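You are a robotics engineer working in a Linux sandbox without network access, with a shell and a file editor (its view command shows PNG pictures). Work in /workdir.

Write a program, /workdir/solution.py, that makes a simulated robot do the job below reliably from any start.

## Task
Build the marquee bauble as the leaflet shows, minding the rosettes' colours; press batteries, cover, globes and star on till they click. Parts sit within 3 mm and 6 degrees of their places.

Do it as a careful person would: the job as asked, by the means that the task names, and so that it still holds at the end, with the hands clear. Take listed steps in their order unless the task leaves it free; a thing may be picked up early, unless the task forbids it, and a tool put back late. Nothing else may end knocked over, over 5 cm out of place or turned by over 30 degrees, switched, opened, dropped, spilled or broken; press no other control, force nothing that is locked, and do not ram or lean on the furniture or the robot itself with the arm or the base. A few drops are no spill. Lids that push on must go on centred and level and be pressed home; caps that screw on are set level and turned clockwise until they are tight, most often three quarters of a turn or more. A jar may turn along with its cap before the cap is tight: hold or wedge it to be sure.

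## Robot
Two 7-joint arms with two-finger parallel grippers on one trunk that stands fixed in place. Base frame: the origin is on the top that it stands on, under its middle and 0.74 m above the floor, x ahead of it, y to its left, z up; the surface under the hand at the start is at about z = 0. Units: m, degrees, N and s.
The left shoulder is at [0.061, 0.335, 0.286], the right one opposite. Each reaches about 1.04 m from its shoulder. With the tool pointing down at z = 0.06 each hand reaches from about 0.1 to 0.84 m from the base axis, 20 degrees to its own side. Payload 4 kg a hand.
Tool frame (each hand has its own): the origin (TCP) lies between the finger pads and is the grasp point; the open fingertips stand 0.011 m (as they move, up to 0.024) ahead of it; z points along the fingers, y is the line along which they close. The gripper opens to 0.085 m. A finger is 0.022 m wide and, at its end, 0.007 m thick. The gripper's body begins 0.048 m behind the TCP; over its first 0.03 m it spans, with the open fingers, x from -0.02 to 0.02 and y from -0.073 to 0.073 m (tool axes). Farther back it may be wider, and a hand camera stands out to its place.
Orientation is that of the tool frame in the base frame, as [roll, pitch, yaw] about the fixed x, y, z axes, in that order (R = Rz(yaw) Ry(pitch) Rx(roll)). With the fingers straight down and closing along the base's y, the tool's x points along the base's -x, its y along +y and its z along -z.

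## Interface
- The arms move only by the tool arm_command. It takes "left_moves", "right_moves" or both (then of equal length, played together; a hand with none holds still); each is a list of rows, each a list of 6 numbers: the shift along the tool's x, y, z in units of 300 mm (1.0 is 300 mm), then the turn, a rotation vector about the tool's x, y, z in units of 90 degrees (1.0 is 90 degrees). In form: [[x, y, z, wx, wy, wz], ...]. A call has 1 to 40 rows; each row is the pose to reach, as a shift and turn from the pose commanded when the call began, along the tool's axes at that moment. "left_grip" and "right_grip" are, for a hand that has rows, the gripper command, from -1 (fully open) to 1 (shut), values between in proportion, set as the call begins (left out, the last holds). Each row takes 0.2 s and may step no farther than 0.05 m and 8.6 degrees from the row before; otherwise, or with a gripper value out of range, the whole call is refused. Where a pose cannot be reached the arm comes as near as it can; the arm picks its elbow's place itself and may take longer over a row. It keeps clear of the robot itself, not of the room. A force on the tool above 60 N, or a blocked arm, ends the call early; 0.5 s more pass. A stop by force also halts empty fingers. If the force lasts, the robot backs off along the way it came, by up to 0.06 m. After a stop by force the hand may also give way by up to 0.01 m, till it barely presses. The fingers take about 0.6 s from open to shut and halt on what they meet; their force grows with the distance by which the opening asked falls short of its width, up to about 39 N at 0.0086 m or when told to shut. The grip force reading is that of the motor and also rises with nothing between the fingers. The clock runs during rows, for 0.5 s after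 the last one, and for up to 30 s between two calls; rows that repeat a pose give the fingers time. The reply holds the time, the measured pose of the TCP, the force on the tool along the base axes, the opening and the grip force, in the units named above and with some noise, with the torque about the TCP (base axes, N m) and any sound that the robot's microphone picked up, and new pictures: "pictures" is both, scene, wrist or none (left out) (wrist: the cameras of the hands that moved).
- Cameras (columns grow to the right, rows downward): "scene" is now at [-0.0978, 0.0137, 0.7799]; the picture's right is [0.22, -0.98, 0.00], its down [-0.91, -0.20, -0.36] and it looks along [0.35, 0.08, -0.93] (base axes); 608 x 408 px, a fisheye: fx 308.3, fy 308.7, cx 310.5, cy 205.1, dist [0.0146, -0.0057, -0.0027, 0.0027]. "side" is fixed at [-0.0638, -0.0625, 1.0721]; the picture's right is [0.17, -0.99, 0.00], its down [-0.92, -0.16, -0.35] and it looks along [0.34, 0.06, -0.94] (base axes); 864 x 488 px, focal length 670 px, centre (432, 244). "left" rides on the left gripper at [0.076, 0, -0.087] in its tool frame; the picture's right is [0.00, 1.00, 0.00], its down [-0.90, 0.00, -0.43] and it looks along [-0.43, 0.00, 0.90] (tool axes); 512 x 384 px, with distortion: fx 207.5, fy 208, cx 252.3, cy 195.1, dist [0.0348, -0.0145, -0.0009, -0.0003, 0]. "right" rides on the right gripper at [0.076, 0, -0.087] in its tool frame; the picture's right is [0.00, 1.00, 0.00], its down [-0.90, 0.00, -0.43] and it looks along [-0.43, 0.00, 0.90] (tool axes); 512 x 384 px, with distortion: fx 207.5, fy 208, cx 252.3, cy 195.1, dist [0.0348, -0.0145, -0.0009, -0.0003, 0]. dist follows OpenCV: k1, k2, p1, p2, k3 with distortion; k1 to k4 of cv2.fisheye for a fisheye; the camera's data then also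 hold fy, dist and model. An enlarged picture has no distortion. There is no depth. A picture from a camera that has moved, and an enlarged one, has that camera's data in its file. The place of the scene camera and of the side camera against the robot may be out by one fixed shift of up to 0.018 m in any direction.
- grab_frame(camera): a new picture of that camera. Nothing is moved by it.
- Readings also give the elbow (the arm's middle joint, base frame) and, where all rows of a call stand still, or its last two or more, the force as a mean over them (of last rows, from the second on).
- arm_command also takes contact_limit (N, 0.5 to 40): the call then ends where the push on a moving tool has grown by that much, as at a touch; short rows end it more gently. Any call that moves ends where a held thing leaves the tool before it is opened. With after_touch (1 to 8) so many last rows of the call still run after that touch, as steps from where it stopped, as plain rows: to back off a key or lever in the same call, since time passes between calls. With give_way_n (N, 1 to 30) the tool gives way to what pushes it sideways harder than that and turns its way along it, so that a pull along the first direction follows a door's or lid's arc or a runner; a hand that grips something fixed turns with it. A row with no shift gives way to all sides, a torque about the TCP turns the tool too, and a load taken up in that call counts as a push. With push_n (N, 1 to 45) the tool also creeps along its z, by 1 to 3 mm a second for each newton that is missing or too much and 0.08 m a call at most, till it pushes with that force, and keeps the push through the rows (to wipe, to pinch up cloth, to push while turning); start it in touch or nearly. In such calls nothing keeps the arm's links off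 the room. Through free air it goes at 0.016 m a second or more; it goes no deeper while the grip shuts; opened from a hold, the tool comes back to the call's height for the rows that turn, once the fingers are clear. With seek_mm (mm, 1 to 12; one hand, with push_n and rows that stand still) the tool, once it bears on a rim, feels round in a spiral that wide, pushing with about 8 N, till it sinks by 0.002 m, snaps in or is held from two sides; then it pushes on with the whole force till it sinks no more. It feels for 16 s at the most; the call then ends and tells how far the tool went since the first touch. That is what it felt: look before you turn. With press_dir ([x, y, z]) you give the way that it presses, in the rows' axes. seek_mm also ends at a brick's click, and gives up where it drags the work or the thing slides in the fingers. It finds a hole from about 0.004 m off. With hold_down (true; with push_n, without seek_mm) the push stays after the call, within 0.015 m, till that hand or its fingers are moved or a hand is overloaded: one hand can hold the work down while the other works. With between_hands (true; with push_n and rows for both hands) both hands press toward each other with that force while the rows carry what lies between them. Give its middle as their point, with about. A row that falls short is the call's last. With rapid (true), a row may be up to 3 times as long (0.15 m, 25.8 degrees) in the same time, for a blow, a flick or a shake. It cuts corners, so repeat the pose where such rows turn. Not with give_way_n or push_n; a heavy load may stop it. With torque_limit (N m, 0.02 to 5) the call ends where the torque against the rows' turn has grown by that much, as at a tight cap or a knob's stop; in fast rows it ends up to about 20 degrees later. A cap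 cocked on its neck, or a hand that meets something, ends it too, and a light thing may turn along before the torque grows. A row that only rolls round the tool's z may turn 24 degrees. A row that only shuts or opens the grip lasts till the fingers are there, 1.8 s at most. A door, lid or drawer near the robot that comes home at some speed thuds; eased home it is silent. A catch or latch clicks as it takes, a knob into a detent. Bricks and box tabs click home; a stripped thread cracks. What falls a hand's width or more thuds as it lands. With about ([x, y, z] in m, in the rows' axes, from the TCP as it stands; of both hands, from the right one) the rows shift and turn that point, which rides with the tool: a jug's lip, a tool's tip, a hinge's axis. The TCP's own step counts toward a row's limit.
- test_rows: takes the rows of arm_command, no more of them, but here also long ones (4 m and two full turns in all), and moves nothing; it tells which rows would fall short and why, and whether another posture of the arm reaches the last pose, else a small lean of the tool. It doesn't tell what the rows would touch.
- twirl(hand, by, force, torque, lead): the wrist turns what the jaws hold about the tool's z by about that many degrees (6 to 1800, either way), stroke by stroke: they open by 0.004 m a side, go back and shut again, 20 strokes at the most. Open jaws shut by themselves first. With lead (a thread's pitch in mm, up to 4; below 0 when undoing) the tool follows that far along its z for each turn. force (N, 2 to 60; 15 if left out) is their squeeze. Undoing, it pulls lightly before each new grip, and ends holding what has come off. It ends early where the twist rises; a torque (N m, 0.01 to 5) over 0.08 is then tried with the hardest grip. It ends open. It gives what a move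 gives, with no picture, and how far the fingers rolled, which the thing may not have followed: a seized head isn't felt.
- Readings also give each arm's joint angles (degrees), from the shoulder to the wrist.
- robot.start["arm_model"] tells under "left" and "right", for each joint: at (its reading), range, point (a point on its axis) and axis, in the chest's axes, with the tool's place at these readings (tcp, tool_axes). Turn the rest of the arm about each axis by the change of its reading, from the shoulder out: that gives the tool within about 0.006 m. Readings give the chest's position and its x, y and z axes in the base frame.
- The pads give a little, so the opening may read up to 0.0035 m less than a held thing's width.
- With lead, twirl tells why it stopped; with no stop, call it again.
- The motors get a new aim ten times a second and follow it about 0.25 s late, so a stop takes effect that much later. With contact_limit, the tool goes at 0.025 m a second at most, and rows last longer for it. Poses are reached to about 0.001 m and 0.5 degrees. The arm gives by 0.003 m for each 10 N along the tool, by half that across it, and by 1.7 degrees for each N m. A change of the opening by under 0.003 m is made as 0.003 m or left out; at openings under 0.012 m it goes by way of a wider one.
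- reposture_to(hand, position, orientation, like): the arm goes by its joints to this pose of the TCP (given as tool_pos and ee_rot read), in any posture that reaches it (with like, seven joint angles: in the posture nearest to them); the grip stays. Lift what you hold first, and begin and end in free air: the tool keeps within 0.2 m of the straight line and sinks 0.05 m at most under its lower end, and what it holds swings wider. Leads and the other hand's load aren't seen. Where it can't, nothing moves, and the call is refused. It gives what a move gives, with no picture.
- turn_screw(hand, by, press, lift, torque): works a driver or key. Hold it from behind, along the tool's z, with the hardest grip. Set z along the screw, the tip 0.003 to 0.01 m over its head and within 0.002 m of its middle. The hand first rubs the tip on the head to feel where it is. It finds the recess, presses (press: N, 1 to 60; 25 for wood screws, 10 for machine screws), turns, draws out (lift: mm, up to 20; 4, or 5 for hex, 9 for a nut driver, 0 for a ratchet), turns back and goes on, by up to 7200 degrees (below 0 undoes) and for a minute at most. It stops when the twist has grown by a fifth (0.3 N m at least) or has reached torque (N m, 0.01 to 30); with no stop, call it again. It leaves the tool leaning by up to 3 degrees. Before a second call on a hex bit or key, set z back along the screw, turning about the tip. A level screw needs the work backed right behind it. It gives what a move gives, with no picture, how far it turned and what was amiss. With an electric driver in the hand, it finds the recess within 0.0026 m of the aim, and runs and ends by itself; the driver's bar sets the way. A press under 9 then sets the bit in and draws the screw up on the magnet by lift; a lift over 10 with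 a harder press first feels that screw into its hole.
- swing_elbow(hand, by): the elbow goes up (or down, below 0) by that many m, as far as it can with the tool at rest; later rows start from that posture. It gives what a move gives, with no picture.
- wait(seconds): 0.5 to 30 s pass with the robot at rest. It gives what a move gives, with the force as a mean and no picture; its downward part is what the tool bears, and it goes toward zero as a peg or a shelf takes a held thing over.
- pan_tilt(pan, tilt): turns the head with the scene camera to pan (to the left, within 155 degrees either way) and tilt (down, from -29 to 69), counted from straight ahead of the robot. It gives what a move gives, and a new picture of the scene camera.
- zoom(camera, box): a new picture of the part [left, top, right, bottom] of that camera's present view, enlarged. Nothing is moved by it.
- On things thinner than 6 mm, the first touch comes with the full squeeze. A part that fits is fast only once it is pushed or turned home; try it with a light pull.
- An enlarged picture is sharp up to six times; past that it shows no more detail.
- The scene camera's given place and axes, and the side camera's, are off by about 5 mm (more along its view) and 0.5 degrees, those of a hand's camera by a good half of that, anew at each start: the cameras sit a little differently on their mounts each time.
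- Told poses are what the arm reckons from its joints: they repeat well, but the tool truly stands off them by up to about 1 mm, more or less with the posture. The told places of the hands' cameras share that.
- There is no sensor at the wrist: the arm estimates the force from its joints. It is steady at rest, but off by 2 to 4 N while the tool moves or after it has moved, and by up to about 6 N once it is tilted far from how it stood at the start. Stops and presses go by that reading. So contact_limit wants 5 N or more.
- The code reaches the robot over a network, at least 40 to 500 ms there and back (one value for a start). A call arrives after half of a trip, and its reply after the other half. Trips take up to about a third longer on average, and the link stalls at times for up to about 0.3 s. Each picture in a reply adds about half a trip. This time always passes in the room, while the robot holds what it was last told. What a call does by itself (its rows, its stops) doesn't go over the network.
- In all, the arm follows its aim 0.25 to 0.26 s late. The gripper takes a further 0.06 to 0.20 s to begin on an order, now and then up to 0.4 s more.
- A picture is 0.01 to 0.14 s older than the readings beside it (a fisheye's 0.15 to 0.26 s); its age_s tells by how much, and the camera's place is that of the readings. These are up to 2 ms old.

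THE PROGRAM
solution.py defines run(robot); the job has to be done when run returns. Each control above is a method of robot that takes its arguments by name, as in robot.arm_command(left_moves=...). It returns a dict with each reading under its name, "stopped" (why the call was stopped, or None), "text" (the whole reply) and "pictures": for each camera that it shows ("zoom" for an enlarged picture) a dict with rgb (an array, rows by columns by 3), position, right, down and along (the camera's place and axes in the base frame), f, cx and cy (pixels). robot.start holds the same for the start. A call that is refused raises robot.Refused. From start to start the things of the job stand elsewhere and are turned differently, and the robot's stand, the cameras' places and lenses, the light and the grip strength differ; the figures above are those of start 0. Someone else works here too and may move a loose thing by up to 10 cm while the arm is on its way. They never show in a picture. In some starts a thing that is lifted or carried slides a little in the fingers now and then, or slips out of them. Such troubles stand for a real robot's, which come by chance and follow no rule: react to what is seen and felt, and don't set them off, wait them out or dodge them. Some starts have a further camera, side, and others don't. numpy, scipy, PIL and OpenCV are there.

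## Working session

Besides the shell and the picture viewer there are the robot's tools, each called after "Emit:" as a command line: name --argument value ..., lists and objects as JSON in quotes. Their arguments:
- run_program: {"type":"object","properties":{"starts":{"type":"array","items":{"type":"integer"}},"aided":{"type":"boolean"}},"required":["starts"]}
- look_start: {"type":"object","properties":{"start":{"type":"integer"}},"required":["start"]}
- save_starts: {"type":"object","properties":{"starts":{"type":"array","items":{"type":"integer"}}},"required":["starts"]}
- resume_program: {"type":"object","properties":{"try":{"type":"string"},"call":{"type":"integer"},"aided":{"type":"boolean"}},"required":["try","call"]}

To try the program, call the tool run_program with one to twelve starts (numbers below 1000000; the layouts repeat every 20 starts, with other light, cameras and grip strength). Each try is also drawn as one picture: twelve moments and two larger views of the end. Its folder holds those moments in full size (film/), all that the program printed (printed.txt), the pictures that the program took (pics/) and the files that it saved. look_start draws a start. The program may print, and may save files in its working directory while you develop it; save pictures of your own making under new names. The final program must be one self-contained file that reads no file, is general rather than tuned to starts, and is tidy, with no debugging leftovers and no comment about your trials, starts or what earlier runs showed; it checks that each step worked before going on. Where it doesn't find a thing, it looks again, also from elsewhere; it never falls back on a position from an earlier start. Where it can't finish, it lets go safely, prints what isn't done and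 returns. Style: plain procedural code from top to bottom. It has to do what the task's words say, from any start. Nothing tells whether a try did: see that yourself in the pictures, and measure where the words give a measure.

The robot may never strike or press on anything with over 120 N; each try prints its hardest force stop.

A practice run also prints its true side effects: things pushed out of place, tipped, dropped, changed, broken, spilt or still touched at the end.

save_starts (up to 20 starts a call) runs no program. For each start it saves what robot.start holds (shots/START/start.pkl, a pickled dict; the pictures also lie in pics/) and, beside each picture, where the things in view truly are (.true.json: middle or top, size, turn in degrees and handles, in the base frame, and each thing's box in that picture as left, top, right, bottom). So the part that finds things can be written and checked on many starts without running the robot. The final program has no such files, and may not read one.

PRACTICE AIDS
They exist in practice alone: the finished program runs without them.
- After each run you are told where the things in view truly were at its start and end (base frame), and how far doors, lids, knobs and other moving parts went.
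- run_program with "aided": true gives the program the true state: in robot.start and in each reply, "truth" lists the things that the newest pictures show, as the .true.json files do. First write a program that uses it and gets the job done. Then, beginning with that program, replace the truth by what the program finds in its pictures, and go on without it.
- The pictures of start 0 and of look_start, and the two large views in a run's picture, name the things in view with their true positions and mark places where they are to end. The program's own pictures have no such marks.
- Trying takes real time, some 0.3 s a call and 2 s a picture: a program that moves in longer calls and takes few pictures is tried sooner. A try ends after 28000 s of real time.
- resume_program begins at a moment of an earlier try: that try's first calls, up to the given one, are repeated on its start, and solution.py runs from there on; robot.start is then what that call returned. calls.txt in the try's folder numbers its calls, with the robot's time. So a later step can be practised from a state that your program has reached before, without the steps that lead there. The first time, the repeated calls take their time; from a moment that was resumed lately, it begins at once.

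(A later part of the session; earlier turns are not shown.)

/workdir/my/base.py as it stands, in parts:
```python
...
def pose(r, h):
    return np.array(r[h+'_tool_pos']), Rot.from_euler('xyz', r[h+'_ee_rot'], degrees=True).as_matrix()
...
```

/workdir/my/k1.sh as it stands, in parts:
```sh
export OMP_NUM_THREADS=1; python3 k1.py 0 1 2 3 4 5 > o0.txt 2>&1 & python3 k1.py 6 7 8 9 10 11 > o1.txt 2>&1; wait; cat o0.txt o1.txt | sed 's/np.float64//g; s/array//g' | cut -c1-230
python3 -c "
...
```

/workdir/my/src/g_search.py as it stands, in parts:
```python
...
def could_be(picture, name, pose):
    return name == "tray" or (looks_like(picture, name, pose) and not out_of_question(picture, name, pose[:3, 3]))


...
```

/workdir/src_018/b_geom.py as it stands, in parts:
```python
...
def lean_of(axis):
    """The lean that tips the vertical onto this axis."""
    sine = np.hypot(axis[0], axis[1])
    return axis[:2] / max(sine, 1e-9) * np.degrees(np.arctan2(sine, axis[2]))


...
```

View /workdir/my/t1.png

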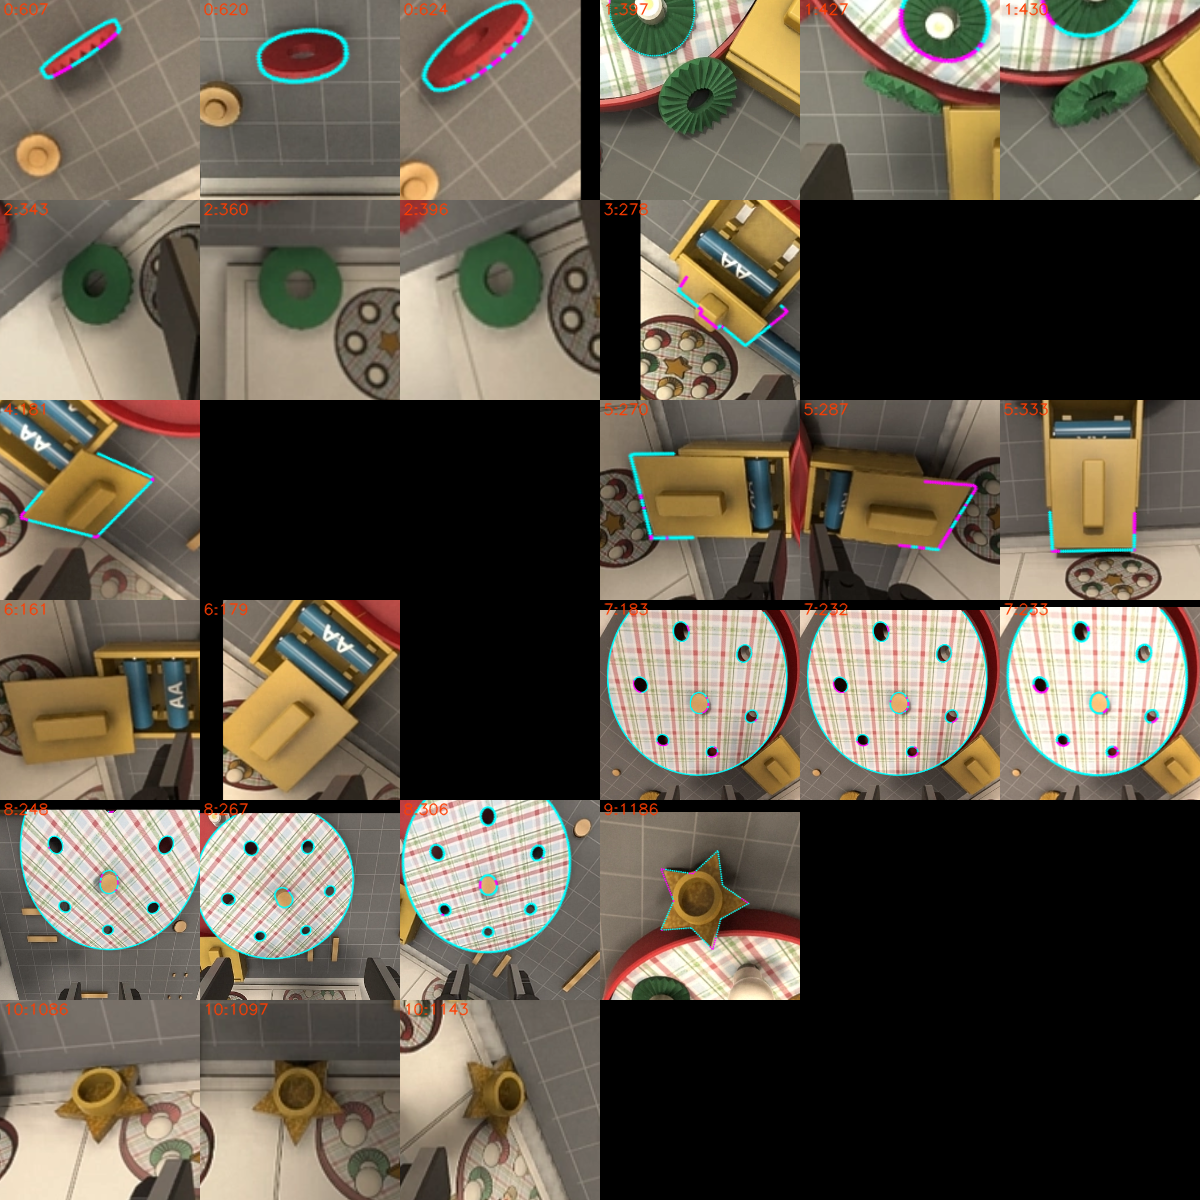

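```bash
cd /workdir/my; sed -i "s/placed\[:\]=\[\];/placed[:]=[e for e in D['placed'] if name=='star' and e[0]!='star' or 'rosette' in name and e[0] not in('star','globe')];/" k1.py; cat > k2.py <<'EOF'
import sys; sys.argv=sys.argv
src=open('k1.py').read()
import lib
_s=lib.sightings; _r=lib.refit
def s(p,n,m,re,most,askew=False):
    o=_s(p,n,m,re,most,askew); print('  s',p['id'],round(m[2],3),[(round(a,2),round(float(b),2),(c[:3,3]/lib.MM).round().tolist(),lib.lean_of(c[:3,2]).round().tolist()) for a,b,c in o]); return o
def r(P,n,pose):
    o=_r(P,n,pose); print('  r',(pose[:3,3]/lib.MM).round(),lib.lean_of(pose[:3,2]).round(),'->',(o[0][:3,3]/lib.MM).round(),lib.lean_of(o[0][:3,2]).round(),round(o[1],2),[bool(lib.could_be(p,n,o[0])) for p in P]); return o
lib.sightings=s; lib.refit=r
exec(src)
EOF
export OMP_NUM_THREADS=1; python3 k2.py 1 2 6 > o0.txt 2>&1 & python3 k2.py 10 > o1.txt 2>&1; wait; cat o0.txt o1.txt | sed 's/np.float64//g; s/array//g; s/\.0\b//g' | cut -c1-200
```

```text
  s 397 0.016 [((0.52), 0.65, [444, -166, 18], [42, -22]), ((0.17), 0.37, [395, -183, 17], [-24, 54])]
  s 427 0.036 [((0.72), 0.88, [434, -163, 36], [59, -32]), ((0.18), 0.35, [429, -102, 36], [55, 21])]
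  s 430 0.026 [((0.14), 0.26, [442, -167, 26], [85, -5]), ((0.14), 0.31, [393, -184, 26], [28, -53])]
  s 397 0.036 [((0.52), 0.81, [443, -166, 29], [-39, 15]), ((0.25), 0.48, [399, -184, 36], [-27, 55])]
  s 427 0.016 [((0.67), 0.86, [445, -167, 16], [60, -33]), ((0.27), 0.47, [358, -201, 16], [2, -59])]
  r [ 444. -166.   21.] [ 44. -24.] -> [ 444. -166.   21.] [ 43. -23.] 0.84 [True, True, True]
  r [ 444. -166.   23.] [ 45. -25.] -> [ 444. -166.   21.] [ 44. -24.] 0.86 [True, True, True]
  r [ 444. -166.   23.] [ 46. -26.] -> [ 444. -166.   21.] [ 44. -24.] 0.83 [True, True, True]
1 65 green rosette [(397, (3.4)), (427, (1.3)), (430, (1.4))] [([0.445, -0.167, 0.023], 51)] -> (([ 444.08, -166.11,   21.4 ]), ([ 44.18, -23.53]), [0.83, 0.93, 0.81]) 6s
  s 343 0.016 [((0.05), 0.22, [470, -64, 16], [2, -60]), ((0), 0, [485, -120, 16], [74, 42])]
  s 360 0.036 [((0.15), 0.41, [512, -74, 36], [59, 2]), ((0.1), 0.28, [451, 25, 36], [-16, 31])]
  s 396 0.026 [((0.18), 0.45, [439, 38, 26], [52, -29]), ((0.12), 0.36, [431, 26, 26], [49, -36])]
  s 343 0.036 [((0.18), 0.37, [410, 43, 36], [-3, -84]), ((0.07), 0.13, [395, 18, 36], [-38, 76])]
  s 360 0.016 [((0.17), 0.4, [531, -70, 16], [36, 0]), ((0.11), 0.34, [436, 30, 15], [70, -49])]
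  r [539. -71.   5.] [59.  6.] -> [549. -69.   7.] [-0. 35.] 0.54 [False, False, False]
  r [541. -69.   4.] [36.  1.] -> [547. -66.  13.] [-35.   5.] 0.75 [False, False, False]
  r [410.  45.  13.] [  2. -80.] -> [410.  45.  13.] [  2. -79.] 0.3 [True, True, False]
2 75 green rosette [(343, (1.1)), (360, (1.1)), (396, (0.9))] [([0.543, -0.067, 0.017], 126)] -> None 14s
  s 161 0.016 []
  s 179 0.036 []
  s 161 0.026 []
  s 179 0.036 []
6 79 cover [(161, (1)), (179, (1.2))] [] -> None 8s
  s 1086 0.016 [((0.5), 0.76, [469, -3, 16], [-1, -56]), ((0.47), 0.74, [541, 61, 16], [-55, 1])]
  s 1097 0.036 [((0.44), 0.69, [446, -25, 36], [55, 2]), ((0.21), 0.48, [470, -40, 36], [-0, 0])]
  s 1143 0.026 [((0.38), 0.6, [540, 57, 26], [-55, -4]), ((0.25), 0.41, [475, 109, 26], [5, 54])]
  s 1086 0.036 [((0.23), 0.49, [519, 6, 35], [-1, -55]), ((0.12), 0.27, [509, -29, 36], [-2, -30])]
  s 1097 0.016 [((0.51), 0.73, [457, -27, 16], [55, 4]), ((0.34), 0.53, [504, -5, 16], [-2, -55])]
  r [541.  61.  20.] [-56.   1.] -> [545.  61.  17.] [124.  -2.] 0.7 [False, False, False]
  r [540.  61.  20.] [-55.   0.] -> [545.  61.  17.] [125.  -1.] 0.71 [False, False, False]
  r [469.   4.  25.] [ -1. -56.] -> [469.   4.  25.] [ -1. -56.] 0.55 [True, True, True]
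10 78 star [(1086, (1.2)), (1097, (1.1)), (1143, (1.2))] [([0.54, 0.063, 0.019], 124)] -> (([469.28,   3.99,  25.13]), ([ -1.02, -55.71]), [0.76, 0.52, 0.37]) 36s
```

```bash
cd /workdir/my; wc -l src/*.py; cat src/a_*.py src/b_*.py src/c_*.py src/d_*.py src/e_*.py
```

```text
   49 src/a_head.py
   80 src/b_geom.py
  196 src/c_motion.py
   48 src/d_camera.py
  135 src/e_parts.py
  138 src/f_vision.py
  123 src/g_search.py
  138 src/h_plan.py
  225 src/i_look.py
  389 src/j_work.py
 1521 total
"""Builds the marquee bauble: batteries, cover, insert, rosettes, globes and star, in the leaflet's order."""
import contextlib
import functools
import heapq
import itertools
import re

import cv2
import numpy as np
from scipy.ndimage import map_coordinates, maximum_filter
from scipy.optimize import least_squares
from scipy.spatial.transform import Rotation

MM = 0.001
UP = np.array([0.0, 0.0, 1.0])
HANDS = ("left", "right")

# The robot.
SHOULDER = {"left": np.array([0.061, 0.335, 0.286]), "right": np.array([0.061, -0.335, 0.286])}
SIDE = {"left": 1, "right": -1}
WRIST_BEHIND_TCP = 0.31
WRIST_REACH = (0.25, 0.705)
CROSSING = 0.28         # how far a hand may go over to the other side
ARM_RADIUS, TRUNK_RADIUS = 0.075, 0.11
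CAMERA_IN_TOOL = np.array([0.076, 0.0, -0.0865])
CAMERA_AXES_IN_TOOL = np.array([[0.0, -0.903, -0.43], [1.0, 0.0, 0.0], [0.0, -0.43, 0.903]])
FULL_OPENING = 0.085
PARKED_JOINTS = [-45.0, 10.0, -25.0, 104.0, 4.0, 72.0, 110.0]

# The way of working.
CARRY_HEIGHT = 0.125    # of the TCP, on the way from one place to another
STAND_OFF = 0.07        # how far short of a thing the hand takes its last look
STANDING_LEAN = 62      # the most that the tool leans to stand a globe on its neck
ROOMY = 15.0            # a gap in millimetres that is as good as any
SURE_SCORE = 0.35       # sightings over this count as obstacles
GOOD_FIT = 0.7          # the share of an outline that a close look has to bear out

# What the program knows at the moment; filled in as it goes.
aim = {}        # hand -> commanded pose of the TCP
latest = {}     # the newest readings
lens = {}       # camera -> correction of its told place and axes
plains = {}     # camera -> its newest plain picture
site = {}       # poses of the mat, the leaflet and the tray, and the free spots on the mat
bumps = []      # places where the fingertips met something unseen
shunned = []    # hands and poses that the arm did not get to
loose = {}      # name -> scores and poses of such things as were seen lying about
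placed = []     # name and pose in the tray's frame of what has been built in
held = {}       # the thing in hand: name, hand, width, its pose in the tool frame, the tool's pose at the pick
clicks = []     # the times at which something was heard to snap home


# ---------------------------------------------------------------- geometry

def unit(vector):
    return vector / np.linalg.norm(vector, axis=-1, keepdims=True)


def wrap(angle, period=360.0):
    return (angle + period / 2) % period - period / 2


def heading(vector):
    return np.degrees(np.arctan2(vector[1], vector[0]))


def level(angle):
    """The level unit vector with that heading."""
    return np.array([np.cos(np.radians(angle)), np.sin(np.radians(angle)), 0.0])


def turn(vector):
    """The rotation matrix of a rotation vector in degrees."""
    return Rotation.from_rotvec(vector, degrees=True).as_matrix()


def turn_vector(matrix):
    return Rotation.from_matrix(matrix).as_rotvec(degrees=True)


def frame(position, axes=None):
    """A pose as a 4 x 4 matrix."""
    pose = np.eye(4)
    pose[:3, 3] = position
    if axes is not None:
        pose[:3, :3] = axes
    return pose


def apply(pose, points):
    return np.asarray(points) @ pose[:3, :3].T + pose[:3, 3]


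def shifted(pose, shift):
    return frame(shift) @ pose


def spun(angle):
    """A turn about the z axis, as a pose."""
    return frame(np.zeros(3), turn(UP * angle))


def leaning(lean):
    """The rotation that tips the vertical towards the level vector lean, by its length in degrees."""
    return turn([-lean[1], lean[0], 0.0])


def lean_of(axis):
    """The lean that tips the vertical onto this axis."""
    sine = np.hypot(axis[0], axis[1])
    return axis[:2] / max(sine, 1e-9) * np.degrees(np.arctan2(sine, axis[2]))


def tool_axes(yaw, lean=(0.0, 0.0)):
    """Fingers down, the camera on the side that yaw points to, the wrist leaning towards lean."""
    return leaning(lean) @ np.column_stack([level(yaw), level(yaw - 90), -UP])


def yaw_and_lean(pose):
    lean = lean_of(-pose[:3, 2])
    return heading(leaning(lean).T @ pose[:3, 0]), lean


def wrist_of(pose):
    return pose[:3, 3] - WRIST_BEHIND_TCP * pose[:3, 2]


def fingertip(opening):
    """How far the fingertips stand ahead of the TCP."""
    return np.interp(opening, [0, 0.015, 0.027, 0.042, 0.06, 0.085], [24, 24, 23.5, 22, 19, 11]) * MM


# ---------------------------------------------------------------- moving

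def heed(reply):
    """Keeps a reply's readings, notes a click in it, and hands it on."""
    latest.update(reply)
    if re.search(r"heard:.*(snap|click)", reply["text"]):
        clicks.append(latest["time_s"])
    return reply


def measured(hand):
    axes = Rotation.from_euler("xyz", latest[hand + "_ee_rot"], degrees=True).as_matrix()
    return frame(latest[hand + "_tool_pos"], axes)


def opening(hand):
    return latest[hand + "_opening"]


def twist(hand, pose):
    """About what the last joint reads at this pose."""
    bearing = heading(wrist_of(pose) - SHOULDER[hand])
    return wrap(SIDE[hand] * (bearing - yaw_and_lean(pose)[0]) - 20)


def within_reach(hand, pose):
    distance = np.linalg.norm(wrist_of(pose) - SHOULDER[hand])
    return WRIST_REACH[0] <= distance <= WRIST_REACH[1] and SIDE[hand] * pose[1, 3] > -CROSSING


def stretch(start, goal, step, sweep, extra_turn=0.0):
    """Poses from start to goal, at most step apart and turning by at most sweep."""
    yaw, lean = yaw_and_lean(start)
    goal_yaw, goal_lean = yaw_and_lean(goal)
    yaw_change = wrap(goal_yaw - yaw) + extra_turn
    shift = goal[:3, 3] - start[:3, 3]
    angle = abs(yaw_change) + np.linalg.norm(goal_lean - lean)
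    count = int(max(1, np.ceil(np.linalg.norm(shift) / step), np.ceil(angle / sweep)))
    return [frame(start[:3, 3] + part * shift, tool_axes(yaw + part * yaw_change, lean + part * (goal_lean - lean)))
            for part in np.arange(1, count + 1) / count]


def route(hand, goal):
    """A way through free air that keeps the wrist off the shoulder and its last joint off the stops."""
    start = aim[hand]
    now = latest[hand + "_joint angles"][6]
    bearings = [heading(wrist_of(pose) - SHOULDER[hand]) for pose in (start, goal)]
    yaw_change = wrap(yaw_and_lean(goal)[0] - yaw_and_lean(start)[0])
    then = now + wrap(twist(hand, start) - now) + SIDE[hand] * (wrap(bearings[1] - bearings[0]) - yaw_change)
    poses = stretch(start, goal, 0.05, 15.0, SIDE[hand] * (then - wrap(then)))
    for pose in poses[:-1]:
        gap = wrist_of(pose) - SHOULDER[hand]
        least = np.sqrt(max(WRIST_REACH[0] ** 2 - gap[2] ** 2, 0.0))
        pose[:2, 3] += unit(gap[:2]) * max(0.0, least - np.linalg.norm(gap[:2]))
    return [pose for pair in zip([start] + poses, poses) for pose in stretch(*pair, 0.08, 20.0)]


def as_rows(start, poses):
    rows, before = [], np.zeros(3)
    for pose in poses:
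        step = np.linalg.inv(start) @ pose
        vector = turn_vector(step[:3, :3])
        other = vector - 360 * vector / max(np.linalg.norm(vector), 1e-9)
        before = other if np.linalg.norm(other - before) < np.linalg.norm(vector - before) - 90 else vector
        rows.append([float(value) for value in np.concatenate([step[:3, 3] / 0.3, before / 90])])
    return rows


def can_follow(robot, hand, poses):
    """Whether the arm gets through these poses, and can still turn a little either way at the last."""
    poses = poses[::-1][::1 + len(poses) // 38][::-1] + [poses[-1] @ spun(angle) for angle in (8, -8)]
    return "fall short" not in robot.test_rows(**{hand + "_moves": as_rows(aim[hand], poses)})["text"]


def play(robot, hand, poses, width=None, **options):
    """One arm_command through these poses; keeps track of the commanded pose."""
    start, goal = aim[hand], poses[-1]
    if width is not None:
        options[hand + "_grip"] = float(np.clip(1 - 2 * width / FULL_OPENING, -1, 1))
    reply = heed(robot.arm_command(**{hand + "_moves": as_rows(start, poses)}, **options))
    now = measured(hand)
    way = goal[:3, 3] - start[:3, 3]
    if held and "left the tool" in (reply["stopped"] or ""):
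        held["lost at"] = now
    if reply["stopped"] and "row's line" in reply["stopped"] and np.linalg.norm(way) > MM:
        aim[hand] = frame(start[:3, 3] + unit(way) * ((now - start)[:3, 3] @ unit(way)), goal[:3, :3])
    elif reply["stopped"]:
        aim[hand] = now
    else:
        aim[hand] = goal
    return reply


def off_by(hand, pose):
    """How far the tool stands from a pose, in metres and degrees."""
    gap = np.linalg.inv(pose) @ measured(hand)
    return np.linalg.norm(gap[:3, 3]), np.linalg.norm(turn_vector(gap[:3, :3]))


def follow(robot, hand, poses, width=None, **options):
    """Plays a way of any length and comes to rest; False if the tool did not get there."""
    poses = poses + poses[-1:]
    while poses:
        turned = np.cumsum([np.linalg.norm(turn_vector(a[:3, :3].T @ b[:3, :3]))
                            for a, b in zip([aim[hand]] + poses, poses)])
        count = min(40, np.searchsorted(turned, 170.0))
        if play(robot, hand, poses[:count], width, **options)["stopped"]:
            return False
        poses = poses[count:]
    distance, angle = off_by(hand, aim[hand])
    if distance > 3 * MM or angle > 2:
        aim[hand] = measured(hand)
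        return False
    return True


def move(robot, hand, goal, width=None, step=0.03):
    """Goes straight to a pose nearby."""
    return any(follow(robot, hand, stretch(aim[hand], goal, step, 8.0), width) for _ in range(2))


def corrected(hand, goal):
    """The pose to command for a goal nearby, allowing for how far the arm stands off its present aim."""
    return aim[hand] @ np.linalg.inv(measured(hand)) @ goal


def home_in(robot, hand, goal, way):
    """Comes up to a pose along this way, in two steps that take out the arm's error."""
    return all(move(robot, hand, corrected(hand, shifted(goal, -part * way))) for part in (0.006, 0.0))


def feel(robot, hand, goal, force=7.0):
    """Goes slowly to a pose nearby and stops at a touch; gives how far short of it the tool stands, in millimetres."""
    way, goal_to_command = unit((goal - measured(hand))[:3, 3]), corrected(hand, goal)
    play(robot, hand, stretch(aim[hand], goal_to_command, 4 * MM, 8.0) + [goal_to_command], contact_limit=force)
    return (goal - measured(hand))[:3, 3] @ way / MM


def back_off(robot, hand, shift):
    """Draws the tool away from where it stands."""
    move(robot, hand, shifted(measured(hand), shift))


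def raised(pose):
    return shifted(pose, UP * max(0.0, CARRY_HEIGHT - pose[2, 3]))


def rise(robot, hand):
    if aim[hand][2, 3] < CARRY_HEIGHT - 0.03:
        move(robot, hand, raised(aim[hand]), step=0.04)


def swing(robot, hand, goal, width=None):
    """Goes to a raised pose through free air, and keeps back from the leaflet on the way."""
    rise(robot, hand)
    if np.linalg.norm((goal - aim[hand])[:3]) > 0.3:
        for pose in (aim[hand], goal):
            if pose[0, 3] > 0.53:
                follow(robot, hand, route(hand, shifted(pose, [0.5 - pose[0, 3], 0, 0.02])), rapid=True)
    return any(follow(robot, hand, route(hand, goal), width, rapid=True) for _ in range(2))


def turned_over(hand):
    """Whether the wrist has got into a posture that leaves its joints little room."""
    joints = latest[hand + "_joint angles"]
    return joints[5] < 0 or abs(joints[4]) > 135


def park(robot, hand, afresh=False):
    """Takes the hand out of the way, and if need be the arm back to its usual posture."""
    goal = frame([0.33, SIDE[hand] * 0.50, 0.30], tool_axes(-SIDE[hand] * 90))
    there = off_by(hand, goal)[0] < 0.02 or swing(robot, hand, goal)
    if afresh or not there or turned_over(hand):
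        angles = Rotation.from_matrix(goal[:3, :3]).as_euler("xyz", degrees=True)
        with contextlib.suppress(robot.Refused):
            heed(robot.reposture_to(hand=hand, position=goal[:3, 3].tolist(), orientation=angles.tolist(),
                                    like=PARKED_JOINTS))
        aim[hand] = measured(hand)


def travel(robot, hand, goal, width=None):
    """Goes to a raised pose; where the arm falls short of it, once more from its usual posture."""
    if swing(robot, hand, goal, width):
        return True
    park(robot, hand, afresh=True)
    return swing(robot, hand, goal, width)


def set_grip(robot, hand, width):
    play(robot, hand, [aim[hand]], width)


def make_room(robot, hand):
    park(robot, HANDS[1 - HANDS.index(hand)])


# ---------------------------------------------------------------- pictures

def camera_axes(picture):
    left, _, right = np.linalg.svd(np.column_stack([picture["right"], picture["down"], picture["along"]]))
    return left @ right


def plain_pixels(picture, camera_pose, points):
    """Where points lie in a camera's plain picture, well enough to aim a zoom."""
    x, y, z = apply(np.linalg.inv(camera_pose), points).T
    radius = np.maximum(np.hypot(x, y), 1e-9)
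    angle = np.arctan2(radius, z)
    bent = angle if picture.get("model") == "fisheye" else np.tan(np.minimum(angle, 1.2))
    return picture["f"] * np.column_stack([x, y]) * (bent / radius)[:, None] + [picture["cx"], picture["cy"]]


def zoom_on(robot, camera, points, margin):
    """An enlarged picture that shows these points with a margin around them."""
    plain = plains[camera]
    if camera in HANDS:
        camera_pose = measured(camera) @ frame(CAMERA_IN_TOOL, CAMERA_AXES_IN_TOOL)
    else:
        camera_pose = frame(plain["position"], camera_axes(plain))
    points = np.atleast_2d(points)
    pixels = plain_pixels(plain, camera_pose, points)
    size = np.array(plain["rgb"].shape[1::-1], float)
    half = np.ptp(pixels, axis=0) / 2 + plain["f"] * margin / np.linalg.norm(points.mean(0) - camera_pose[:3, 3])
    shape = size if camera in HANDS else np.full(2, size[0])
    half = np.minimum(shape * max(np.max(half / shape), 1 / 12), size / 2)
    middle = np.clip((pixels.min(0) + pixels.max(0)) / 2, half, size - half)
    box = [int(round(value)) for value in np.concatenate([middle - half, middle + half])]
    picture = heed(robot.zoom(camera=camera, box=box))["pictures"]["zoom"]
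    if camera not in HANDS:
        return dict(picture, camera=camera, tool=np.eye(4), blinds=[])
    fingers = [apply(measured(camera), corners) for corners in finger_blocks(opening(camera))]
    return dict(picture, camera=camera, tool=measured(camera), blinds=fingers)


def turn_head(robot, pan, tilt):
    plains["scene"] = heed(robot.pan_tilt(pan=pan, tilt=tilt))["pictures"]["scene"]


def looking_at(point, distance, yaw, lean=(0.0, 0.0)):
    """The tool's pose that has the point in the middle of its camera's picture."""
    axes = tool_axes(yaw, lean)
    return frame(point - axes @ (CAMERA_IN_TOOL + distance * CAMERA_AXES_IN_TOOL[:, 2]), axes)


# ---------------------------------------------------------------- shapes

def prism(corners, bottom, top):
    """The corners of an upright prism, from millimetres."""
    return np.array([[x, y, z] for x, y in corners for z in (bottom, top)]) * MM


def cylinder(radius, bottom, top, middle=(0.0, 0.0)):
    angles = np.linspace(0, 2 * np.pi, 32 + int(radius), endpoint=False)
    return prism(radius * np.column_stack([np.cos(angles), np.sin(angles)]) + middle, bottom, top)


def block(xs, ys, bottom, top):
    return prism([(x, y) for x in xs for y in ys], bottom, top)


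def ball(radius):
    heights = np.linspace(-1, 1, 1500)
    angles = np.arange(len(heights)) * np.pi * (3 - np.sqrt(5))
    rings = np.sqrt(1 - heights ** 2)
    return radius * MM * np.column_stack([rings * np.cos(angles), rings * np.sin(angles), heights])


def disc(radius, height, middle=(0.0, 0.0)):
    return cylinder(radius, height - 0.05, height, middle)


def star_point(angle, tip, notch):
    corners = [tip * level(angle), notch * level(angle + 36), np.zeros(3), notch * level(angle - 36)]
    return prism([corner[:2] for corner in corners], -0.7, 0)


# What sets a piece off from its surroundings: weights of its shares of red, green and blue, and of its brightness.
# Where a tint has two sets of weights, either may show the edge.
TINTS = {"red": [(1, -1, 0, 0)], "green": [(-1, 1, 0, 0)], "blue": [(-1, 0, 1, 0)], "gold": [(0, 1.5, -1.5, 0)],
         "wood": [(0.7, 0.7, -1.4, 0)], "light": [(0, 0, 0, 0.4)], "dark": [(0, 0, 0, -0.4)],
         "glitter": [(0, 1.2, -1.2, 0), (0, 0, 0, 0.5)], "white": [(0, 0, 0, 1.2), (0, 0, 0, -1.2)]}

# The tray's frame: on the table under its middle, x towards the battery box. Sizes are in millimetres.
POST_ANGLES = (30, -30, -90, -150, 150, 90)
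POSTS = [60 * level(angle)[:2] for angle in POST_ANGLES]
BOX_AHEAD = 126.8
BOX_SIDES = ((BOX_AHEAD - 34.4, BOX_AHEAD + 34.4), (-31.6, 31.6))

# Each thing as convex pieces in its own frame. Later pieces hide earlier ones; those without a tint only hide.
SHAPES = {
    "tray": [("gold", block(*BOX_SIDES, 6.3, 33)), ("red", cylinder(96.1, 6, 29.1)),
             ("gold", block(*BOX_SIDES, 31, 33))],
    "posts": [piece for post in POSTS for piece in
              (("light", disc(10.4, 18, post)), (None, cylinder(6.6, 18, 33, post)), ("gold", disc(2.2, 34, post)))],
    "battery": [("blue", cylinder(7.15, -24.2, 24.2)[:, [2, 0, 1]])],
    "cover": [("gold", block((-34, 34), (-28.4, 28.4), -2.5, 0)), ("gold", block((-19, 19), (-7, 7), 0, 10))],
    "insert": [("light", disc(91, 0))] + [("dark", disc(6.85, 0, post)) for post in POSTS]
              + [("wood", cylinder(8.75, 0, 17))],
    "red rosette": [("red", cylinder(20, -2, 2))],
    "green rosette": [("green", cylinder(19.85, -2, 2))],
    "gold rosette": [("gold", cylinder(20, -2, 2))],
    "globe": [("white", ball(13.5)), ("white", cylinder(9.05, -19.5, -9))],
    "star": [("glitter", star_point(angle, 24.9, 13.6)) for angle in range(0, 360, 72)],
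}
SOCKET = [("light", disc(12.2, 8)), ("dark", disc(9.3, 8))]     # its rim, as it shows on an upturned star
OVERTURNED = frame([0, 0, -6 * MM], turn([180, 0, 0]))          # leads from one face of the star to the other

# How a thing lies about: its usual height, its tilt, and the turn after which it looks the same (0: any turn).
RESTS = {"tray": (0, 0, 360), "battery": (13.2, 0, 180), "cover": (14, 0, 180), "insert": (13, 0, 60),
         "red rosette": (15.5, 0, 0), "green rosette": (15.5, 0, 0), "gold rosette": (15.5, 0, 0),
         "globe": (19.5, 82, 360), "star": (20, 0, 72)}

# How far a thing may be tilted where it has come to rest against something.
PROPPED = {"battery": (), "cover": (25, 50), "insert": (12,), "star": (30, 55), "globe": ()}
PROPPED |= {name: (35, 60, 85) for name in SHAPES if "rosette" in name}

# How far off a rough pose may be: along x, y and z in millimetres, and about them in degrees.
SLACK = {name: (9, 9, 4, 3, 3, 20) for name in RESTS}
SLACK |= {"tray": (9, 9, 0.01, 0.01, 0.01, 9), "insert": (9, 9, 9, 9, 9, 20), "globe": (9, 9, 4, 6, 6, 20)}
LENS_SLACK = (3, 3, 4, 0.4, 0.4, 0.4)

# Shares of red, green and blue in a thing's colour, and the half axes of an oval on it that shows the colour.
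COLOURS = {"battery": (0.2, 0.36, 0.44), "cover": (0.46, 0.37, 0.17), "star": (0.46, 0.36, 0.18),
           "red rosette": (0.58, 0.21, 0.21), "green rosette": (0.26, 0.44, 0.3), "gold rosette": (0.48, 0.36, 0.16),
           "globe": (0.35, 0.335, 0.315), "insert": (0.35, 0.335, 0.315)}
INSIDE = {"battery": (21, 5, 0), "cover": (18, 15, 0), "star": (9, 9, 0), "red rosette": (14, 14, 0),
          "green rosette": (14, 14, 0), "gold rosette": (14, 14, 0), "insert": (35, 35, 0)}

# What stands around the tray, in its frame: the mat, the leaflet that leans back from its foot, and the wall.
MAT = block((-119, 179), (-401, 401), 0, 6)
LEAFLET_AHEAD, LEAFLET_HALF, LEAFLET_TOP, LEAFLET_SLOPE = 198, 215, 260, 0.577
LEAFLET_LINES = (-201, -67, 67, 201)
WALL_AHEAD = 390


def finger_blocks(width):
    """The fingers' rough shape in the tool frame."""
    inner, tip = width / 2 / MM, fingertip(width) / MM
    return [block((-half, half), (side * inner, side * (inner + thick)), tip - back, tip - front)
            for side in (-1, 1) for half, thick, front, back in ((11, 7, 0, 10), (11, 13, 10, 42), (19, 30, 42, 72))]


def hand_blocks(width):
    """The rough shape of the fingers, the gripper's body, the wrist and the camera."""
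    half = 40 + 0.4 * width / MM
    return finger_blocks(width) + [block((-22, 22), (-half, half), -80, -46), block((-46, 46), (-46, 46), -320, -80),
                                   block((50, 110), (-28, 28), -128, -72)]


def tray_solids():
    """The tray's floor, posts and rim and the box's walls, as convex pieces."""
    (near, far), (right, left) = BOX_SIDES
    rim = [prism([radius * level(angle + side)[:2] for radius in (93, 96.5) for side in (0, 15)], 6, 29)
           for angle in range(0, 360, 15)]
    walls = [block(xs, (right, left), 6, 33) for xs in ((near, near + 3.5), (far - 3.5, far))]
    walls += [block((near, far), ys, 6, 33) for ys in ((right, right + 3.5), (left - 3.5, left))]
    posts = [cylinder(radius, 9, top, post) for post in POSTS for radius, top in ((10.4, 18), (6.3, 34))]
    return [cylinder(96, 6, 9), cylinder(12, 9, 18), block(*BOX_SIDES, 6, 20)] + rim + walls + posts


GLOBE_LENGTH = 33.0

# How each thing is held: the point between the pads, the width there, how much less the jaws are asked for,
# how far the fingertips may reach past the point, the sides for the camera, and how far the tool may lean.
ROUND = range(0, 360, 15)
GRIPS = {"battery": ((0, 0, 0), 14.3, 9, (3.5,), (0, 180), 15),
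         "cover": ((0, 0, 6), 14.1, 9, (3.5,), (0, 180), 10),
         "insert": ((0, 0, 11), 17.6, 9, (7,), ROUND, 15),
         "globe": ((0, 0, 0), 27, 4, (6.5, 4.5), ROUND, 30),
         "star": ((3.2, 0, -2.75), 43.4, 5, (5.5, 4), (90, 270), 35)}
GRIPS |= {name: ((0, 0, 0), 40, 3, (3.2, 1.2), ROUND, 15) for name in SHAPES if "rosette" in name}

# How each thing goes in: its height when it rests in its seat, how far above that it begins to mate,
# how high over its origin it is pressed (None: it only lies there), and the turn after which it fits as well.
SEATS = {"battery": (29.5, 5, 7.2, 360), "cover": (35.5, 4, 10, 180), "insert": (21, 16, None, 180),
         "globe": (47, 6, 13.5, 15), "star": (46, 6, 0, 72)}
SEATS |= {name: (23, 13, None, 15) for name in SHAPES if "rosette" in name}
```

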